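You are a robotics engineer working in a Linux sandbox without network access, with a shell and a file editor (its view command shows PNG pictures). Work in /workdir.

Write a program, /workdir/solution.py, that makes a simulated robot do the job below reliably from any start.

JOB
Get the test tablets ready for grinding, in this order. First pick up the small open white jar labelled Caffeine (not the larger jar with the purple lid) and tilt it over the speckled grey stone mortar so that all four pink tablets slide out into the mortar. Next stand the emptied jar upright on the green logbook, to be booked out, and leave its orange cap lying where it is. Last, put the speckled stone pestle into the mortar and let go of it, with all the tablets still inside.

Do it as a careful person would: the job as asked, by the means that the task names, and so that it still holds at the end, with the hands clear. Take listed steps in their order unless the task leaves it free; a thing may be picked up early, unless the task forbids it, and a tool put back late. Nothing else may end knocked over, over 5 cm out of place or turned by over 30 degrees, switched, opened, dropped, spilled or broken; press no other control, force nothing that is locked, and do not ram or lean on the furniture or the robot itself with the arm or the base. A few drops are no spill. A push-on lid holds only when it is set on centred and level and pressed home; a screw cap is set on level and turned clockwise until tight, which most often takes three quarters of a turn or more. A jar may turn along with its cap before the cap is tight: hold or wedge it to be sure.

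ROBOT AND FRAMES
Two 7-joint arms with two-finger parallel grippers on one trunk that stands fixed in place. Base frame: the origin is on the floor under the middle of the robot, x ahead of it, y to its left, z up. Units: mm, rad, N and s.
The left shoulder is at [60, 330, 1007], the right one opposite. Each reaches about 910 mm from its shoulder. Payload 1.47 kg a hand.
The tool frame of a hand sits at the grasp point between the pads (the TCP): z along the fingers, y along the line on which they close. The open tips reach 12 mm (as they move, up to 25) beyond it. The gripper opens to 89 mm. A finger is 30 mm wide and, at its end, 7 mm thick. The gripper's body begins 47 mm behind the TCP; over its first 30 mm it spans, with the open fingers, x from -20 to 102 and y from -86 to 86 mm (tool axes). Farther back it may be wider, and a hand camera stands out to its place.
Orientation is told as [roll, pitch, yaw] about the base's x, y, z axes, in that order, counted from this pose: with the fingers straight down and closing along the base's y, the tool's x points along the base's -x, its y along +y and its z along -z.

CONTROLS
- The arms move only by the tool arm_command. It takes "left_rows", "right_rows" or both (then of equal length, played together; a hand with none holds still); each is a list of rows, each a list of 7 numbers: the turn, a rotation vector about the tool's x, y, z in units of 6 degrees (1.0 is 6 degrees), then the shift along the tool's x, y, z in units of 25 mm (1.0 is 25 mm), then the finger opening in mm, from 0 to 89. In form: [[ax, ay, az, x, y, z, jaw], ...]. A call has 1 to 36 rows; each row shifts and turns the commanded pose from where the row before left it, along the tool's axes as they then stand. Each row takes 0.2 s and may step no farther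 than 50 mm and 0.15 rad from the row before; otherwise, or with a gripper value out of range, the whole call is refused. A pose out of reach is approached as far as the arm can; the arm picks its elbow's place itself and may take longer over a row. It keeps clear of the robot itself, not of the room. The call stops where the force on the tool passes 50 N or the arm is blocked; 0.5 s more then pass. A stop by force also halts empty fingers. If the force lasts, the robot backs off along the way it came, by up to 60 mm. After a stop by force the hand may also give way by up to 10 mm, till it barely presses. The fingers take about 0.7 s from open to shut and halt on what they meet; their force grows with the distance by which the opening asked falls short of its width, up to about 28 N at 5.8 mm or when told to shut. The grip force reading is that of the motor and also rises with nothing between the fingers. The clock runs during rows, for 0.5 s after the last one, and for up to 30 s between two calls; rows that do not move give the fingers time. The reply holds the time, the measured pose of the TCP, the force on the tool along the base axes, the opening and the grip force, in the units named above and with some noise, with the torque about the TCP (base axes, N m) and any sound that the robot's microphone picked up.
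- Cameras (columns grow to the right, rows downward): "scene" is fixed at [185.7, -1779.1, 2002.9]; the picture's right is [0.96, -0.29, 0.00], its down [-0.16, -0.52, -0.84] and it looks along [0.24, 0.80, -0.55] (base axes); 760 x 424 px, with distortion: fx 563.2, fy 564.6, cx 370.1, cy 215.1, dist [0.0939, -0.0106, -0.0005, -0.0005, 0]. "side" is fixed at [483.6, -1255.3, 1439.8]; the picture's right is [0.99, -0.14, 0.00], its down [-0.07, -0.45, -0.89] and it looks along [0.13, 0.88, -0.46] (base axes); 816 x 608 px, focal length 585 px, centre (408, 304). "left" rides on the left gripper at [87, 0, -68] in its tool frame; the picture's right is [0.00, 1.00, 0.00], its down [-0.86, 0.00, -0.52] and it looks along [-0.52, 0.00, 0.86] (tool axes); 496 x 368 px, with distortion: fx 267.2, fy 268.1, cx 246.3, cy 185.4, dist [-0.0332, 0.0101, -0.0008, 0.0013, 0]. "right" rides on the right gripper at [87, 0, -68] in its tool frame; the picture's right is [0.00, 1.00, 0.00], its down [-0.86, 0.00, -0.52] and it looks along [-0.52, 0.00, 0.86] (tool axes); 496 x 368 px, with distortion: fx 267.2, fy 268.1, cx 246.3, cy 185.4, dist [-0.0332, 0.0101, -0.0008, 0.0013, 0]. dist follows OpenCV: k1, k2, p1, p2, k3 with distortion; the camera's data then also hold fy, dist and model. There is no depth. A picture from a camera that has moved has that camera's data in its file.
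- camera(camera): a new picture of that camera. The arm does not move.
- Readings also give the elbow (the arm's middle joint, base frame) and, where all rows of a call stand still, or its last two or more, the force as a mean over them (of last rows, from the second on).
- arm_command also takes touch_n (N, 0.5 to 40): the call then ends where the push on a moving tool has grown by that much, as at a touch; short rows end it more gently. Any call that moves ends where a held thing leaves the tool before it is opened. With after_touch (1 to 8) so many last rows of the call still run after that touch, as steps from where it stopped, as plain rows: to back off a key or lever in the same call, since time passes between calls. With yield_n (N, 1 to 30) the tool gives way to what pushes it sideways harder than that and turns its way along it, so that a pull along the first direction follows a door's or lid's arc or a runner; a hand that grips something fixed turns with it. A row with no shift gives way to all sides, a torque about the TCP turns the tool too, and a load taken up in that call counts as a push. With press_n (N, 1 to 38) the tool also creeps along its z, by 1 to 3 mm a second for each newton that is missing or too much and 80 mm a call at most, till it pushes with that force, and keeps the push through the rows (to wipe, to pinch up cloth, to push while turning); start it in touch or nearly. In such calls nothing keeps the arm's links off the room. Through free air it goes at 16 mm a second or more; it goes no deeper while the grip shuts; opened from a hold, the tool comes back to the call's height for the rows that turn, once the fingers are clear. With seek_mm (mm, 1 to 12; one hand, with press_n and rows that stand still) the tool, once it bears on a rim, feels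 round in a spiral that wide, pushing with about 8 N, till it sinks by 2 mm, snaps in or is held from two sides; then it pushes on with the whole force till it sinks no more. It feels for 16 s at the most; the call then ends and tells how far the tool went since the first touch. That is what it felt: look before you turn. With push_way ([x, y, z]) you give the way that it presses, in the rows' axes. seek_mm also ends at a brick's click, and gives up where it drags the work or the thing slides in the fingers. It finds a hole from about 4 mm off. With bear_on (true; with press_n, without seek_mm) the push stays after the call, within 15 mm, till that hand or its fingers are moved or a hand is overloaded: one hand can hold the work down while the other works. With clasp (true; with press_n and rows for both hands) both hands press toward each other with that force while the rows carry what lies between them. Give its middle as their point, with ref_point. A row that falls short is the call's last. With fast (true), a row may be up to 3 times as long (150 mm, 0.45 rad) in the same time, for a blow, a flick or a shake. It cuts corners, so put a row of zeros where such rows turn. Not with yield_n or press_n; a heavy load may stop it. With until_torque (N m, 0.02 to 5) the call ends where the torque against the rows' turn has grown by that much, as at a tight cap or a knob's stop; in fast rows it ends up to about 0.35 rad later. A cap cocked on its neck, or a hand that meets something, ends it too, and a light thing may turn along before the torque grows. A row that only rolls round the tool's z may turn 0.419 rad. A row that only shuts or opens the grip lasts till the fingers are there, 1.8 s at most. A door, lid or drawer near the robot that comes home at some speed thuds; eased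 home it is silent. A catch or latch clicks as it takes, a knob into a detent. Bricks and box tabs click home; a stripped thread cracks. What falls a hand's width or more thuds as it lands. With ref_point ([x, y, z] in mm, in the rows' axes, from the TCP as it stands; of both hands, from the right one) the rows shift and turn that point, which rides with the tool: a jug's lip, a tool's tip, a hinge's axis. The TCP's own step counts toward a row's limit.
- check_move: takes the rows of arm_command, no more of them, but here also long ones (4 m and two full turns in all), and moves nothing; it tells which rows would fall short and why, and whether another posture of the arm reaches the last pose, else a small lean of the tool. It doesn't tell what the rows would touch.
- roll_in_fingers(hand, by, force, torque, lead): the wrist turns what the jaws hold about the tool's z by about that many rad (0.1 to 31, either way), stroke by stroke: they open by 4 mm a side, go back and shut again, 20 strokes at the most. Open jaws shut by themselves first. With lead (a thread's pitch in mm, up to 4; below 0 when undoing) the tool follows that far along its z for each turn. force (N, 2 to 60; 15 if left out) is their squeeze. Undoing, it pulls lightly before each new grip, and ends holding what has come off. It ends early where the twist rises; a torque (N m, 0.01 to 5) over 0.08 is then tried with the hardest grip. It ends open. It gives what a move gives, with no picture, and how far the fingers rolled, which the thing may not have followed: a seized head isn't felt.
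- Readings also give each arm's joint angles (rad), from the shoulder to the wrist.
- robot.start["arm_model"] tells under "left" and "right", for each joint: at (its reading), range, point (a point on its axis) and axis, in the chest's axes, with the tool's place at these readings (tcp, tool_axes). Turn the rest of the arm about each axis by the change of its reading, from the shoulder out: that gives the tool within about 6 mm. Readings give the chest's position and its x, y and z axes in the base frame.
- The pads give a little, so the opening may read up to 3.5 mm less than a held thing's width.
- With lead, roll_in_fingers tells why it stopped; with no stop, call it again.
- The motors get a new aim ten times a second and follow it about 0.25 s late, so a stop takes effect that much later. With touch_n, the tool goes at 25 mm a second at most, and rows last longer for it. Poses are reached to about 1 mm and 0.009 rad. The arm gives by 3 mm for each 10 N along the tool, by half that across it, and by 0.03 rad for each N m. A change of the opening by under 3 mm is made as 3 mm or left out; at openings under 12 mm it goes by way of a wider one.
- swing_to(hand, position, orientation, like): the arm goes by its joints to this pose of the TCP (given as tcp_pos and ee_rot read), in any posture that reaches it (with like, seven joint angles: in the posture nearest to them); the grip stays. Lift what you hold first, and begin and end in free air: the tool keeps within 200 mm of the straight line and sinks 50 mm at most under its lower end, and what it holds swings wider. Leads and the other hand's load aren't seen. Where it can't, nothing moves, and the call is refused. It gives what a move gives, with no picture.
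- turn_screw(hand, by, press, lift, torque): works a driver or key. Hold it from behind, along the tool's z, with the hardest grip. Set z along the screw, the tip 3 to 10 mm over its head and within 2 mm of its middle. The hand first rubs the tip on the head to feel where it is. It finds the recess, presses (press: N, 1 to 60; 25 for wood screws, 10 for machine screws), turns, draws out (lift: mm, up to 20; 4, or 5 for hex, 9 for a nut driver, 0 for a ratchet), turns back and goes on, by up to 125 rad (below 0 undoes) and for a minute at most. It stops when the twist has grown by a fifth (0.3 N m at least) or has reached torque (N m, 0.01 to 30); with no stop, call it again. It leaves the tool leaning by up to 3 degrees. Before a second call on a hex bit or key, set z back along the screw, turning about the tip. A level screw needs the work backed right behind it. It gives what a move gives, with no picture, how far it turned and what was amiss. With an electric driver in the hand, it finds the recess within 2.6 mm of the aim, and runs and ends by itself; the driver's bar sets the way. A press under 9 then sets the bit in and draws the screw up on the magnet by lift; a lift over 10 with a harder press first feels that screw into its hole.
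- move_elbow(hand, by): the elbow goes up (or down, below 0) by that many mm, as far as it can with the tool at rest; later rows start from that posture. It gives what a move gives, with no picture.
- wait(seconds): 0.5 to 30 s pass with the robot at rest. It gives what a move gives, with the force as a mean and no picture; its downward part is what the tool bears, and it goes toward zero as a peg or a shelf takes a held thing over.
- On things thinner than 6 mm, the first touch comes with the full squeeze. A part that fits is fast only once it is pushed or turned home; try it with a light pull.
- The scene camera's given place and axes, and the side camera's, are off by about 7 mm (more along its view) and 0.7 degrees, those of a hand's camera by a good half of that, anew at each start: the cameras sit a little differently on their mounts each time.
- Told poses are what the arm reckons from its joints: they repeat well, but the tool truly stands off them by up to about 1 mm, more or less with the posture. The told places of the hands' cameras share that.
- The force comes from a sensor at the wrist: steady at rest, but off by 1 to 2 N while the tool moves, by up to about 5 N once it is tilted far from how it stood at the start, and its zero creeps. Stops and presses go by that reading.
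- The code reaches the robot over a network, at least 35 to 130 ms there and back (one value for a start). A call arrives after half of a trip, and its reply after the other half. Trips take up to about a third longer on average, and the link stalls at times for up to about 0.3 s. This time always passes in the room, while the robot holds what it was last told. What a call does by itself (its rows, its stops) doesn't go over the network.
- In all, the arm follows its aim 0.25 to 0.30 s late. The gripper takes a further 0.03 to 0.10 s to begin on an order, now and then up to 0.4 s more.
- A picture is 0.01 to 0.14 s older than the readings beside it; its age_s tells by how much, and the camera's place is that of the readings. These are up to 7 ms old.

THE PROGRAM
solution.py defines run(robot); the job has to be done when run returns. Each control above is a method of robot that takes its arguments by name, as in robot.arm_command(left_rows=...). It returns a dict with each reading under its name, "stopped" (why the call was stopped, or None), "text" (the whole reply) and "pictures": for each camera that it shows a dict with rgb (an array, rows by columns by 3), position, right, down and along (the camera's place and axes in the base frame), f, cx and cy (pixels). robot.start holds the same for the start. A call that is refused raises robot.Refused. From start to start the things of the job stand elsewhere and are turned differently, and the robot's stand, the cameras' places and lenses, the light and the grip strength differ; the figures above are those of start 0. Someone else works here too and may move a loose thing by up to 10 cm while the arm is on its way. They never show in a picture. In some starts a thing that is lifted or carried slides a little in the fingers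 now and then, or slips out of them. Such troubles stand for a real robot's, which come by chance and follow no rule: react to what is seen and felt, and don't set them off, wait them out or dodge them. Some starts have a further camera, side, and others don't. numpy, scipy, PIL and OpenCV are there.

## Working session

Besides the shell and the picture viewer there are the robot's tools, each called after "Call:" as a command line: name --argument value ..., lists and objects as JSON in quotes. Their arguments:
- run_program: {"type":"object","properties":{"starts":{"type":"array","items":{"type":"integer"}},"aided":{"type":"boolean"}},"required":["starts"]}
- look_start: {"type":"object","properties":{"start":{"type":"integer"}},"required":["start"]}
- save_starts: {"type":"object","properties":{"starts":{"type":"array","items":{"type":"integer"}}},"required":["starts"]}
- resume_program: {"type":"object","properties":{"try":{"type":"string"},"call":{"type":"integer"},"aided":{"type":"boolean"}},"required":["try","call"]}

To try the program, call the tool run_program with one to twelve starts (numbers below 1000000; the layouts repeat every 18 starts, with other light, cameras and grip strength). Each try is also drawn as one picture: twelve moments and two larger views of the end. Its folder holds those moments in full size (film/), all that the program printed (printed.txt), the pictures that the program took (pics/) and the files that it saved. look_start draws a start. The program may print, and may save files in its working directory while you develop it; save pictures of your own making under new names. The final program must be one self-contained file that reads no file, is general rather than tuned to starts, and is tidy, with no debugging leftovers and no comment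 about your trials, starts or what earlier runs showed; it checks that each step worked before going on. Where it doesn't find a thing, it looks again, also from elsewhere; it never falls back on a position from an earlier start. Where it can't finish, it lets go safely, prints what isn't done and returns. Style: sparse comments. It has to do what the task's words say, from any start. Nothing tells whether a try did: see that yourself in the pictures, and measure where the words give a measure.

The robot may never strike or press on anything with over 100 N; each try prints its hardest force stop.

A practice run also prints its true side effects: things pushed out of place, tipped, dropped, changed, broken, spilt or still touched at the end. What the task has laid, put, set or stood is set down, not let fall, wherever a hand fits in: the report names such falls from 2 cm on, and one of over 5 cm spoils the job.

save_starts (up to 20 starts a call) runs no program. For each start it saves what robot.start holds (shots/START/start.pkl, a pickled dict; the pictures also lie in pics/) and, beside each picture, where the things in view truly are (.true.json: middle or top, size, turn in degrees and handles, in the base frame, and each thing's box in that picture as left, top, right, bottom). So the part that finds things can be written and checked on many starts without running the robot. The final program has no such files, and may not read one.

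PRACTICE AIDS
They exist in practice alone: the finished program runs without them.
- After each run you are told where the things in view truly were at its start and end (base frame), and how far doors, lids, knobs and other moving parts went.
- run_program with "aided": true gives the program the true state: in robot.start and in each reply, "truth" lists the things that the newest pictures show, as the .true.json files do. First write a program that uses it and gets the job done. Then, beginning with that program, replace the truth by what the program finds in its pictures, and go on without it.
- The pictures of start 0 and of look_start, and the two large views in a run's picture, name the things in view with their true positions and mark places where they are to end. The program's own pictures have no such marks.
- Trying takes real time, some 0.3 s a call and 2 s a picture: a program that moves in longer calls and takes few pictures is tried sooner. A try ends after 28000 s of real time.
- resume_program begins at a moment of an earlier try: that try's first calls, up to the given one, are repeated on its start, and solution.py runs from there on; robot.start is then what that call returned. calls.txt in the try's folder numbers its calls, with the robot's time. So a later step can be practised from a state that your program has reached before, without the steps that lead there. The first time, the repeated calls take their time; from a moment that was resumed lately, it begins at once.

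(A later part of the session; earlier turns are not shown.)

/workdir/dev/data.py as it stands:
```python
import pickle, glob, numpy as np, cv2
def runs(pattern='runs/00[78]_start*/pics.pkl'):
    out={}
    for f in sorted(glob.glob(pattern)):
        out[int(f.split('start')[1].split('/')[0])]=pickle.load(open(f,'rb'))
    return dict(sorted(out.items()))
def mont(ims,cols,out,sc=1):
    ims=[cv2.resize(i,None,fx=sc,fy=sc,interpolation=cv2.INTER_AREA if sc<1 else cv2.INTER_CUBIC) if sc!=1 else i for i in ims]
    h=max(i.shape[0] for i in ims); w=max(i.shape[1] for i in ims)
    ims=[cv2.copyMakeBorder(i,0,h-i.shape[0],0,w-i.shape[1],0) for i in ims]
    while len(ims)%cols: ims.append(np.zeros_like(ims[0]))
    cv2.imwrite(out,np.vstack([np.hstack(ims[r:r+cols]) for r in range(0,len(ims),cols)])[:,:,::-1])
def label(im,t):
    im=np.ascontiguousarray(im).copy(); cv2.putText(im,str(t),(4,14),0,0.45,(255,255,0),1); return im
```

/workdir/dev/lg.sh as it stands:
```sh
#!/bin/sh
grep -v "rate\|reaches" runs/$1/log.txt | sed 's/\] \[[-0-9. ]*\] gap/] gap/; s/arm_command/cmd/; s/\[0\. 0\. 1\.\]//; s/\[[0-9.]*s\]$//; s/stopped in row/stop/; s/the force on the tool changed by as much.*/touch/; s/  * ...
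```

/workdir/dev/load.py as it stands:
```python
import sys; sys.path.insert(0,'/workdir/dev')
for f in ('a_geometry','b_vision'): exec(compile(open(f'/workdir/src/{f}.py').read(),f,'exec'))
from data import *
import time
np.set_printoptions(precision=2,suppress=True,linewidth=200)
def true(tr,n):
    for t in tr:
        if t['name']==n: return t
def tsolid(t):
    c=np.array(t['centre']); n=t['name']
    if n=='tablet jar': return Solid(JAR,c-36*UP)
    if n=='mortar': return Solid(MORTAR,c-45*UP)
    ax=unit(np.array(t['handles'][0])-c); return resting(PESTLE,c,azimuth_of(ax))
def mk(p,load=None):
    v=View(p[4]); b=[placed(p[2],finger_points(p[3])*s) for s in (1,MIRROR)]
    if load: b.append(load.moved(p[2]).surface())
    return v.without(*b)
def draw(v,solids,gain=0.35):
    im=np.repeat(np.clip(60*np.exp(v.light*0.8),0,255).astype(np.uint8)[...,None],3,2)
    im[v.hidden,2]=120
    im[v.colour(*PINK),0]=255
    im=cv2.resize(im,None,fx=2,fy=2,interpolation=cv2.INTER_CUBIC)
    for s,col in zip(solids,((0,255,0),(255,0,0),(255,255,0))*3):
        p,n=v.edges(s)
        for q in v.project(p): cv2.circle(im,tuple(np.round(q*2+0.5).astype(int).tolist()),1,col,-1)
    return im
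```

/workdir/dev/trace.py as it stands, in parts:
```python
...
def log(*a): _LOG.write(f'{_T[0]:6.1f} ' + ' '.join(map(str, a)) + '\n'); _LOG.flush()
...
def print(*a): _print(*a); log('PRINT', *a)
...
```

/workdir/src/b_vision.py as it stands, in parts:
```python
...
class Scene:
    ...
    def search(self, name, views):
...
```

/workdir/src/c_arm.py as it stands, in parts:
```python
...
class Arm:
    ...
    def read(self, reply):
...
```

View /workdir/v/a.png

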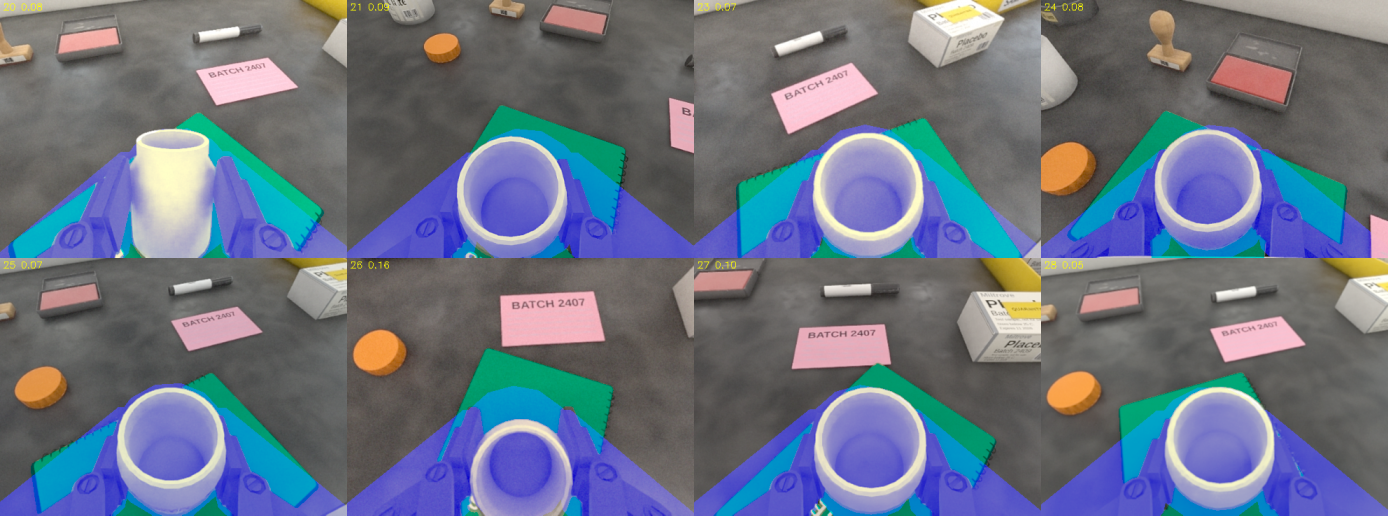

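```bash
cd /workdir && for s in 20 34; do echo == $s; dev/lg.sh 016_start$s | grep -v "survey\|swing_to\|fit\| 1 \[" | awk '/cannot get/{exit} {print}' | tail -13; done; echo == 25;  dev/lg.sh 016_start25 | grep -v "survey\|swing_to\|fit\| 1 \[" | awk '/cannot get/{exit} {print}' | tail -10; for s in 20 25 34; do grep -B3 -m1 "cannot get" runs/016_start$s/log.txt | cut -c1-260 | grep -v swing; done
```

```text
== 20
 89.2 PRINT Setback: the logbook is not where it had been seen.
 100.2 #43 cmd right 22 [ 759. -361. 919.] gap 51.4 F [-1.5, -1.1, 5.2] 
 100.2 carry right [ 758. -362.1 885. ] 1.57 -> None 
 101.3 #44 cmd right 10 [ 759. -361. 918.] gap 51.4 F [-0.2, 0.2, 0.5] stop 3 (right hand): touch
 101.3 measure_grip right . -> None along 34 pitch 23 rise 90 mid [ 758. -362. 920.] err [-6. 1. 4.] TRUE [775.0, -365.0, 892.0] 45 
 104.1 #46 cmd right 10 [ 758. -361. 918.] gap 51.4 F [0.1, -0.2, 0.8] stop 3 (right hand): touch
 104.1 measure_grip right . -> None along 34 pitch 23 rise 90 mid [ 758. -362. 920.] err [-6. 1. 4.] TRUE [774.0, -365.0, 891.0] 47 
 106.9 #48 cmd right 10 [ 758. -361. 918.] gap 51.4 F [-0.3, 0.0, -0.1] stop 3 (right hand): touch
 106.9 measure_grip right . -> None along 34 pitch 23 rise 90 mid [ 758. -362. 920.] err [-6. 1. 4.] TRUE [773.0, -365.0, 891.0] 50 
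 109.6 #50 cmd right 10 [ 758. -362. 918.] gap 51.4 F [0.1, -0.1, -0.1] stop 2 (right hand): touch
 113.0 #52 cmd right 8 [ 679. -338. 1108.] gap 70.3 F [-0.1, -0.1, -0.3] 
 113.0 let_go right 850.00 inf -> S([ 758. -363. 920.] [0. 0.01 1. ]) 
 129.8 find_book . 0.30 -> True [ 646. -462. 863.] 
== 34
 186.4 PRINT Setback: the logbook is not where it had been seen.
 196.4 #102 cmd right 22 [ 646. -625. 927.] gap 48.8 F [0.1, 2.7, 3.4] 
 196.4 carry right [ 638. -622.67 885. ] 1.57 -> None 
 197.4 #103 cmd right 11 [ 646. -625. 927.] gap 48.8 F [-0.6, 1.9, 1.6] stop 2 (right hand): touch
 197.4 measure_grip right . -> None along 40 pitch 29 rise 90 mid [ 639. -623. 924.] err [ 2. -1. -2.] TRUE [637.0, -620.0, 893.0] 36 
 200.2 #105 cmd right 11 [ 646. -625. 927.] gap 48.8 F [-0.8, 2.1, 1.0] stop 3 (right hand): touch
 200.2 measure_grip right . -> None along 40 pitch 29 rise 90 mid [ 638. -622. 923.] err [ 2. -1. -2.] TRUE [636.0, -620.0, 893.0] 36 
 203.1 #107 cmd right 11 [ 646. -625. 927.] gap 48.8 F [-0.7, 1.6, 0.5] stop 3 (right hand): touch
 203.1 measure_grip right . -> None along 40 pitch 29 rise 90 mid [ 638. -622. 923.] err [ 2. -1. -2.] TRUE [636.0, -620.0, 892.0] 37 
 205.7 #109 cmd right 11 [ 646. -625. 927.] gap 48.8 F [-0.6, 2.0, 0.5] stop 2 (right hand): touch
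 208.8 #111 cmd right 7 [ 570. -600. 1110.] gap 68.3 F [-0.5, 1.9, 0.3] 
 208.8 let_go right 850.00 inf -> S([ 639. -622. 923.] ) 
 224.0 find_book . 0.30 -> True [ 628. -442. 863.] 
== 25
 363.7 #180 cmd right 11 [ 593. -653. 920.] gap 51.2 F [-0.3, 0.1, 0.3] stop 2 (right hand): touch
 363.7 measure_grip right . -> None along 36 pitch 26 rise 90 mid [ 593. -653. 920.] err [ 3. -0. -3.] TRUE [595.0, -659.0, 892.0] 38 
 366.4 #182 cmd right 10 [ 593. -653. 920.] gap 51.2 F [-0.3, 0.3, 0.5] stop 3 (right hand): touch
 366.4 measure_grip right . -> None along 36 pitch 26 rise 90 mid [ 593. -653. 920.] err [ 3. -0. -3.] TRUE [595.0, -659.0, 892.0] 39 
 368.9 #184 cmd right 10 [ 593. -653. 920.] gap 51.2 F [-0.4, 0.2, 0.9] stop 3 (right hand): touch
 368.9 measure_grip right . -> None along 36 pitch 26 rise 90 mid [ 593. -653. 920.] err [ 3. -0. -3.] TRUE [595.0, -659.0, 892.0] 39 
 371.8 #186 cmd right 10 [ 592. -652. 920.] gap 51.2 F [-0.2, 0.0, 0.6] stop 2 (right hand): touch
 375.0 #188 cmd right 8 [ 522. -610. 1108.] gap 68.5 F [-0.1, 0.0, -0.3] 
 375.0 let_go right 850.00 inf -> S([ 592. -652. 920.] [-0.01 0. 1. ]) 
 389.6 find_book . 0.30 -> True [ 570. -472. 863.] 
 129.8 survey (jar logbook pestle mortar) -> None big jar [ 894. -100.  892.] cap [ 812. -220.  858.] mortar [623. -16. 895.] jar [ 792. -382.  877.][ 1.  -0.3  0. ] pestle [706. 168. 867.][ 0.1 -1.  -0. ] edge 548.0 book [ 646. -462.  863.] [22.2s]
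 146.8 #66 arm_command right 1 [ 562.  -40. 1181.] [ 0.8 -0.1 -0.1  1.8 -0.6  0.9  0.9] gap 74.0 F [0.0, -0.2, -0.1] 
 146.8    rate 90 finite 0 min inf
 146.8 PRINT Setback: the right hand cannot get at the jar.
 389.6 survey (jar logbook pestle mortar) -> None big jar [ 794. -238.  892.] cap [ 716. -356.  858.] mortar [631. -54. 895.] jar [ 622. -660.  877.][ 0.9 -0.4  0. ] pestle [596. 224. 867.][ 0.8  0.6 -0. ] edge 502.0 book [ 570. -472.  863.] [23.4s]
 408.0 #202 arm_command right 1 [ 563.  -40. 1181.] [ 0.8 -0.1 -0.1  1.8 -0.6  0.9  0.9] gap 73.6 F [0.3, 0.2, 0.0] 
 408.0    rate 90 finite 0 min inf
 408.0 PRINT Setback: the right hand cannot get at the jar.
 224.0 survey (jar logbook pestle mortar) -> None big jar [ 844. -202.  892.] cap [ 768. -322.  858.] mortar [656. -20. 895.] jar [ 664. -620.  877.][ 0.9 -0.4  0. ] pestle [672. 192. 867.][ 1.   0.1 -0. ] edge 546.0 book [ 628. -442.  863.] [23.7s]
 242.1 #125 arm_command right 1 [ 563.  -40. 1181.] [ 0.7 -0.1 -0.1  1.8 -0.6  0.9  0.9] gap 73.6 F [0.1, 1.4, -0.2] 
 242.1    rate 90 finite 0 min inf
 242.1 PRINT Setback: the right hand cannot get at the jar.
```

```bash
cd /workdir && for s in 20 34 25; do echo == $s; dev/lg.sh 016_start$s | awk '/cannot get/{exit} {print}' | grep "measure_grip" | tail -7 | head -5 | cut -c1-140; done;  dev/lg.sh 016_start20 | grep -B4 -m1 "measure.*rise.* TRUE.* [1-9][0-9] $" | tail -3; dev/lg.sh 016_start20 | sed -n '/inspect right/,/PRINT/p'; cat > dev/s1.py <<'E'
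exec(open('dev/load.py').read())
R=runs('runs/016_start*/pics.pkl')
g=lambda im:(255*(im/255.)**0.6).astype(np.uint8)
ims=[]
for s in (20,25,34):
    P=R[s]; i=[k for k,p in enumerate(P) if 'let_go' in p[0]][0]
    ims+=[label(g(P[k][4]['rgb']),(s,k,P[k][0][-20:])) for k in (i-2,i-1,i,i+2)]
mont(ims,4,'v/a.png',0.7)
E
python3 dev/s1.py
```

```text
== 20
 52.7 measure_grip right . -> None along 36 pitch 26 rise 89 mid [ 579. -112. 1008.] err [-6. 1. 4.] TRUE [578.0, -110.0, 1008.0] 1 
 52.7 measure_grip right . -> None along 36 pitch 26 rise 89 mid [ 579. -112. 1008.] err [-6. 1. 4.] TRUE [579.0, -110.0, 1008.0] 1 
 82.2 measure_grip right . -> None along 34 pitch 23 rise 54 mid [ 571. -112. 1018.] err [-6. 1. 4.] TRUE [571.0, -111.0, 1016.0] 36 
 89.2 measure_grip right . -> None along 34 pitch 23 rise 90 mid [ 646. -462. 933.] err [-6. 1. 4.] TRUE [662.0, -465.0, 905.0] 39 
 101.3 measure_grip right . -> None along 34 pitch 23 rise 90 mid [ 758. -362. 920.] err [-6. 1. 4.] TRUE [775.0, -365.0, 892.0] 45 
== 34
 149.6 measure_grip right . -> None along 39 pitch 28 rise 87 mid [ 617. -124. 1005.] err [ 2. -1. -2.] TRUE [619.0, -120.0, 1005.0] 2 
 149.6 measure_grip right . -> None along 39 pitch 28 rise 87 mid [ 617. -124. 1005.] err [ 2. -1. -2.] TRUE [619.0, -120.0, 1005.0] 2 
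 179.0 measure_grip right . -> None along 39 pitch 27 rise 60 mid [ 573. -99. 1016.] err [ 2. -1. -2.] TRUE [575.0, -96.0, 1016.0] 29 
 186.4 measure_grip right . -> None along 40 pitch 29 rise 88 mid [ 624. -443. 929.] err [ 2. -1. -2.] TRUE [626.0, -442.0, 929.0] 2 
 197.4 measure_grip right . -> None along 40 pitch 29 rise 90 mid [ 639. -623. 924.] err [ 2. -1. -2.] TRUE [637.0, -620.0, 893.0] 36 
== 25
 286.3 measure_grip right . -> None along 36 pitch 25 rise 90 mid [ 569. -472. 930.] err [ 3. -0. -3.] TRUE [572.0, -476.0, 930.0] 1 
 297.3 measure_grip right . -> None along 69 pitch 25 rise 90 mid [ 586. -649. 885.] err [ 3. -0. -3.] TRUE [587.0, -653.0, 886.0] 0 
 346.3 measure_grip right . -> None along 36 pitch 26 rise 90 mid [ 586. -648. 911.] err [ 3. -0. -3.] TRUE [587.0, -653.0, 911.0] 0 
 353.0 measure_grip right . -> None along 36 pitch 26 rise 90 mid [ 570. -472. 928.] err [ 3. -0. -3.] TRUE [572.0, -476.0, 929.0] 0 
 363.7 measure_grip right . -> None along 36 pitch 26 rise 90 mid [ 593. -653. 920.] err [ 3. -0. -3.] TRUE [595.0, -659.0, 892.0] 38 
 82.2 #38 pic 12 right pour_tablets/inspect
 82.2 fit 0.56
 82.2 measure_grip right . -> None along 34 pitch 23 rise 54 mid [ 571. -112. 1018.] err [-6. 1. 4.] TRUE [571.0, -111.0, 1016.0] 36 
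 82.2 inspect right -> (0 4) 
 89.2 #40 cmd right 23 [ 646. -461. 932.] gap 51.4 F [-1.0, 0.7, 5.1] 
 89.2 carry right [ 646. -462. 893.] 1.57 -> None 
 89.2 #41 pic 13 right stand_jar
 89.2 fit 0.11
 89.2 fit 0.06
 89.2 fit 0.14
 89.2 measure_grip right . -> None along 34 pitch 23 rise 90 mid [ 646. -462. 933.] err [-6. 1. 4.] TRUE [662.0, -465.0, 905.0] 39 
 89.2 find_book (.) 0.12 -> False [ 646. -462. 863.] 
 89.2 PRINT Setback: the logbook is not where it had been seen.
```

View /workdir/v/a.png

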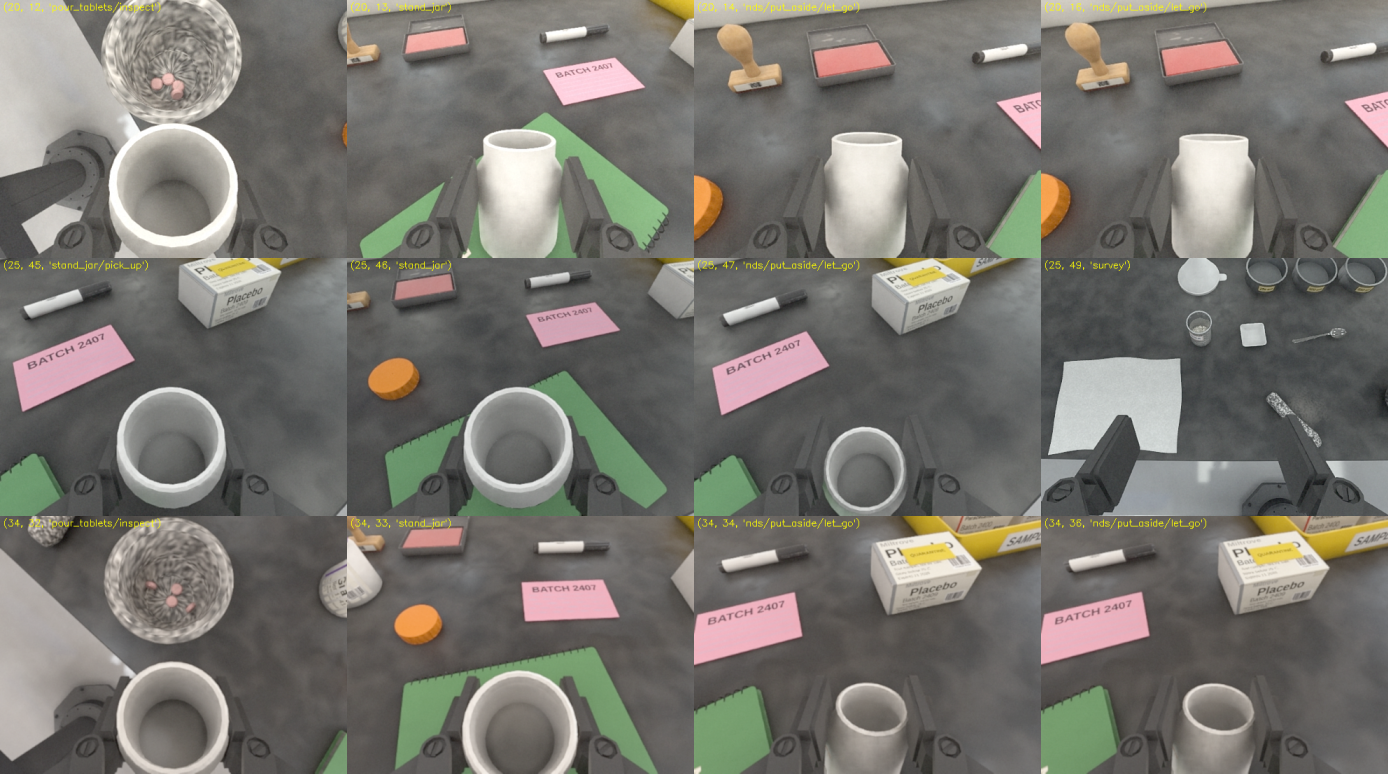

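```bash
cd /workdir && cat > dev/slips.py <<'E'
import sys,glob,re,pickle,numpy as np
for pat in sys.argv[1:]:
  for d in sorted(glob.glob(f'runs/{pat}_start*')):
    L=open(d+'/log.txt').read().split('\n'); prev=None; where=''; t0=0; out=[]
    for i,l in enumerate(L):
        m=re.search(r'#\d+ pic \d+ \w+ (\S*)',l)
        if m:
            where=m.group(1)
            if where.endswith('pick_up') and 'pick_up' in where and 'reach' not in where and 'measure' not in L[i+2] and 'measure' not in L[i+3]: t0=float(l.split()[0]); prev=None
        if 'held thing left' in l:
            nxt=[x for x in L[i:] if ' survey ' in x and '->' in x]
            h='jar' if 'right' in l[:40] else 'pestle'
            m=re.search(r'(?<!big )'+h+r' (\[.*?\](\[.*?\])?)',nxt[0].split('->')[1]) if nxt else None
            out.append(f"OUT {h} t+{float(l.split()[0])-t0:.0f} after {where.split('/')[0]}/{where.split('/')[-1]} {re.search(r'(right|left) (\d+) (\[.*?\])',l).group(2,3)} {re.search('row ([0-9]+)',l).group(0)} -> {m.group(1) if m else None}")
        m=re.search(r'measure_grip (\w+) .*mid \[(.*?)\] err.*TRUE \[(.*?)\] (\d+)',l)
        if m and m.group(1)=='right' and 'let_go' not in where:
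            a=np.array(m.group(2).split(),float); b=np.array(m.group(3).split(','),float); al=float(re.search(r'along (\S+)',l).group(1))
            if np.linalg.norm(a-b)>9 or al>55: out.append(f"CAUGHT t+{float(l.split()[0])-t0:.0f} {where} {b} tilt {m.group(4)} along {al}")
    for o in out: print(d[5:],re.sub(' +',' ',o))
E
python3 dev/slips.py 013 014 015 016; python3 dev/sum.py 016 | cut -c1-230 | grep -v "^      "
```

```text
013_start11 CAUGHT t+48 stand_jar [ 634. -522. 890.] tilt 2 along 56.0
013_start11 CAUGHT t+58 stand_jar [ 587. -619. 913.] tilt 1 along 57.0
013_start11 CAUGHT t+66 stand_jar [ 616. -649. 913.] tilt 1 along 56.0
013_start12 OUT pestle t+5 after put_pestle/pick_up ('24', '[776. 270. 913.]') row 6 -> [744. 326. 867.][ 1. -0.2 -0. ]
014_start12 CAUGHT t+48 stand_jar [ 741. -372. 899.] tilt 1 along 72.0
014_start12 OUT jar t+55 after stand_jar/stand_jar ('23', '[ 740. -374. 966.]') row 6 -> [ 761. -366. 899.]
015_start11 OUT pestle t+8 after put_pestle/pick_up ('23', '[692. 197. 935.]') row 7 -> [672. 210. 867.][ 0.8 0.6 -0. ]
016_start20 CAUGHT t+45 stand_jar [ 662. -465. 905.] tilt 39 along 34.0
016_start23 CAUGHT t+7 stand_jar [ 638. -490. 899.] tilt 0 along 68.0
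016_start26 CAUGHT t+9 pour_tablets/pour/find_again/drift [ 585. -163. 989.] tilt 4 along 56.0
016_start26 CAUGHT t+9 pour_tablets/pour/drift [ 585. -163. 989.] tilt 4 along 56.0
016_start26 OUT pestle t+4 after put_pestle/pick_up ('22', '[615. 290. 906.]') row 1 -> [618. 300. 867.][ 0.2 -1. -0. ]
016_start31 OUT jar t+6 after stand_jar/pick_up ('22', '[ 640. -632. 932.]') row 8 -> [ 574. -624. 877.][-0.9 0.4 0. ]
016_start34 CAUGHT t+1 pour_tablets/pick_up [827. -96. 887.] tilt 3 along 61.0
016_start20 431.2 ins (0 4) j:0.77/2 j35:0.71/2 j30:0.59/2 m:0.60/3 
016_start21 678.9 ins (0 5) j:0.78/3 j35:0.76/2 j30:0.64/1 m:0.74/6 
016_start23 316.4 ins (0 4) j:0.70/2 j35:0.68/2 j30:0.57/1 m:0.71/5 p:0.30/inf p35:0.20/inf p30:0.69/1 
016_start24 695.0 ins (0 4) j:0.76/3 j35:0.71/1 j30:0.65/2 m:0.69/2 
016_start25 562.1 ins (0 4) j:0.75/4 j35:0.71/1 j30:0.67/2 m:0.93/3 
016_start26 200.5 ins (0 4) j:0.72/1 j35:0.72/1 j30:0.60/1 m:0.55/6 p:0.82/6 p35:0.77/0 p30:0.58/1 
016_start27 273.6 ins (0 4) j:0.79/3 j35:0.75/1 j30:0.63/1 m:0.73/8 p:0.85/2 p35:0.71/2 p30:0.63/1 
016_start28 716.2 ins (0 4) j:0.67/5 j35:0.64/1 j30:0.58/3 m:0.75/8 
016_start31 855.1 ins (0 4) j:0.57/15 j35:0.57/2 j30:0.62/1 m:0.84/6 
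016_start32 708.7 ins (0 4) j:0.71/3 j35:0.70/1 j30:0.60/1 m:0.92/2 
016_start34 445.4 ins (0 4) j:0.65/4 j35:0.61/1 j30:0.57/2 m:0.91/5 
016_start35 723.3 ins (0 4) j:0.80/2 j35:0.74/1 j30:0.61/1 m:0.65/4 
```

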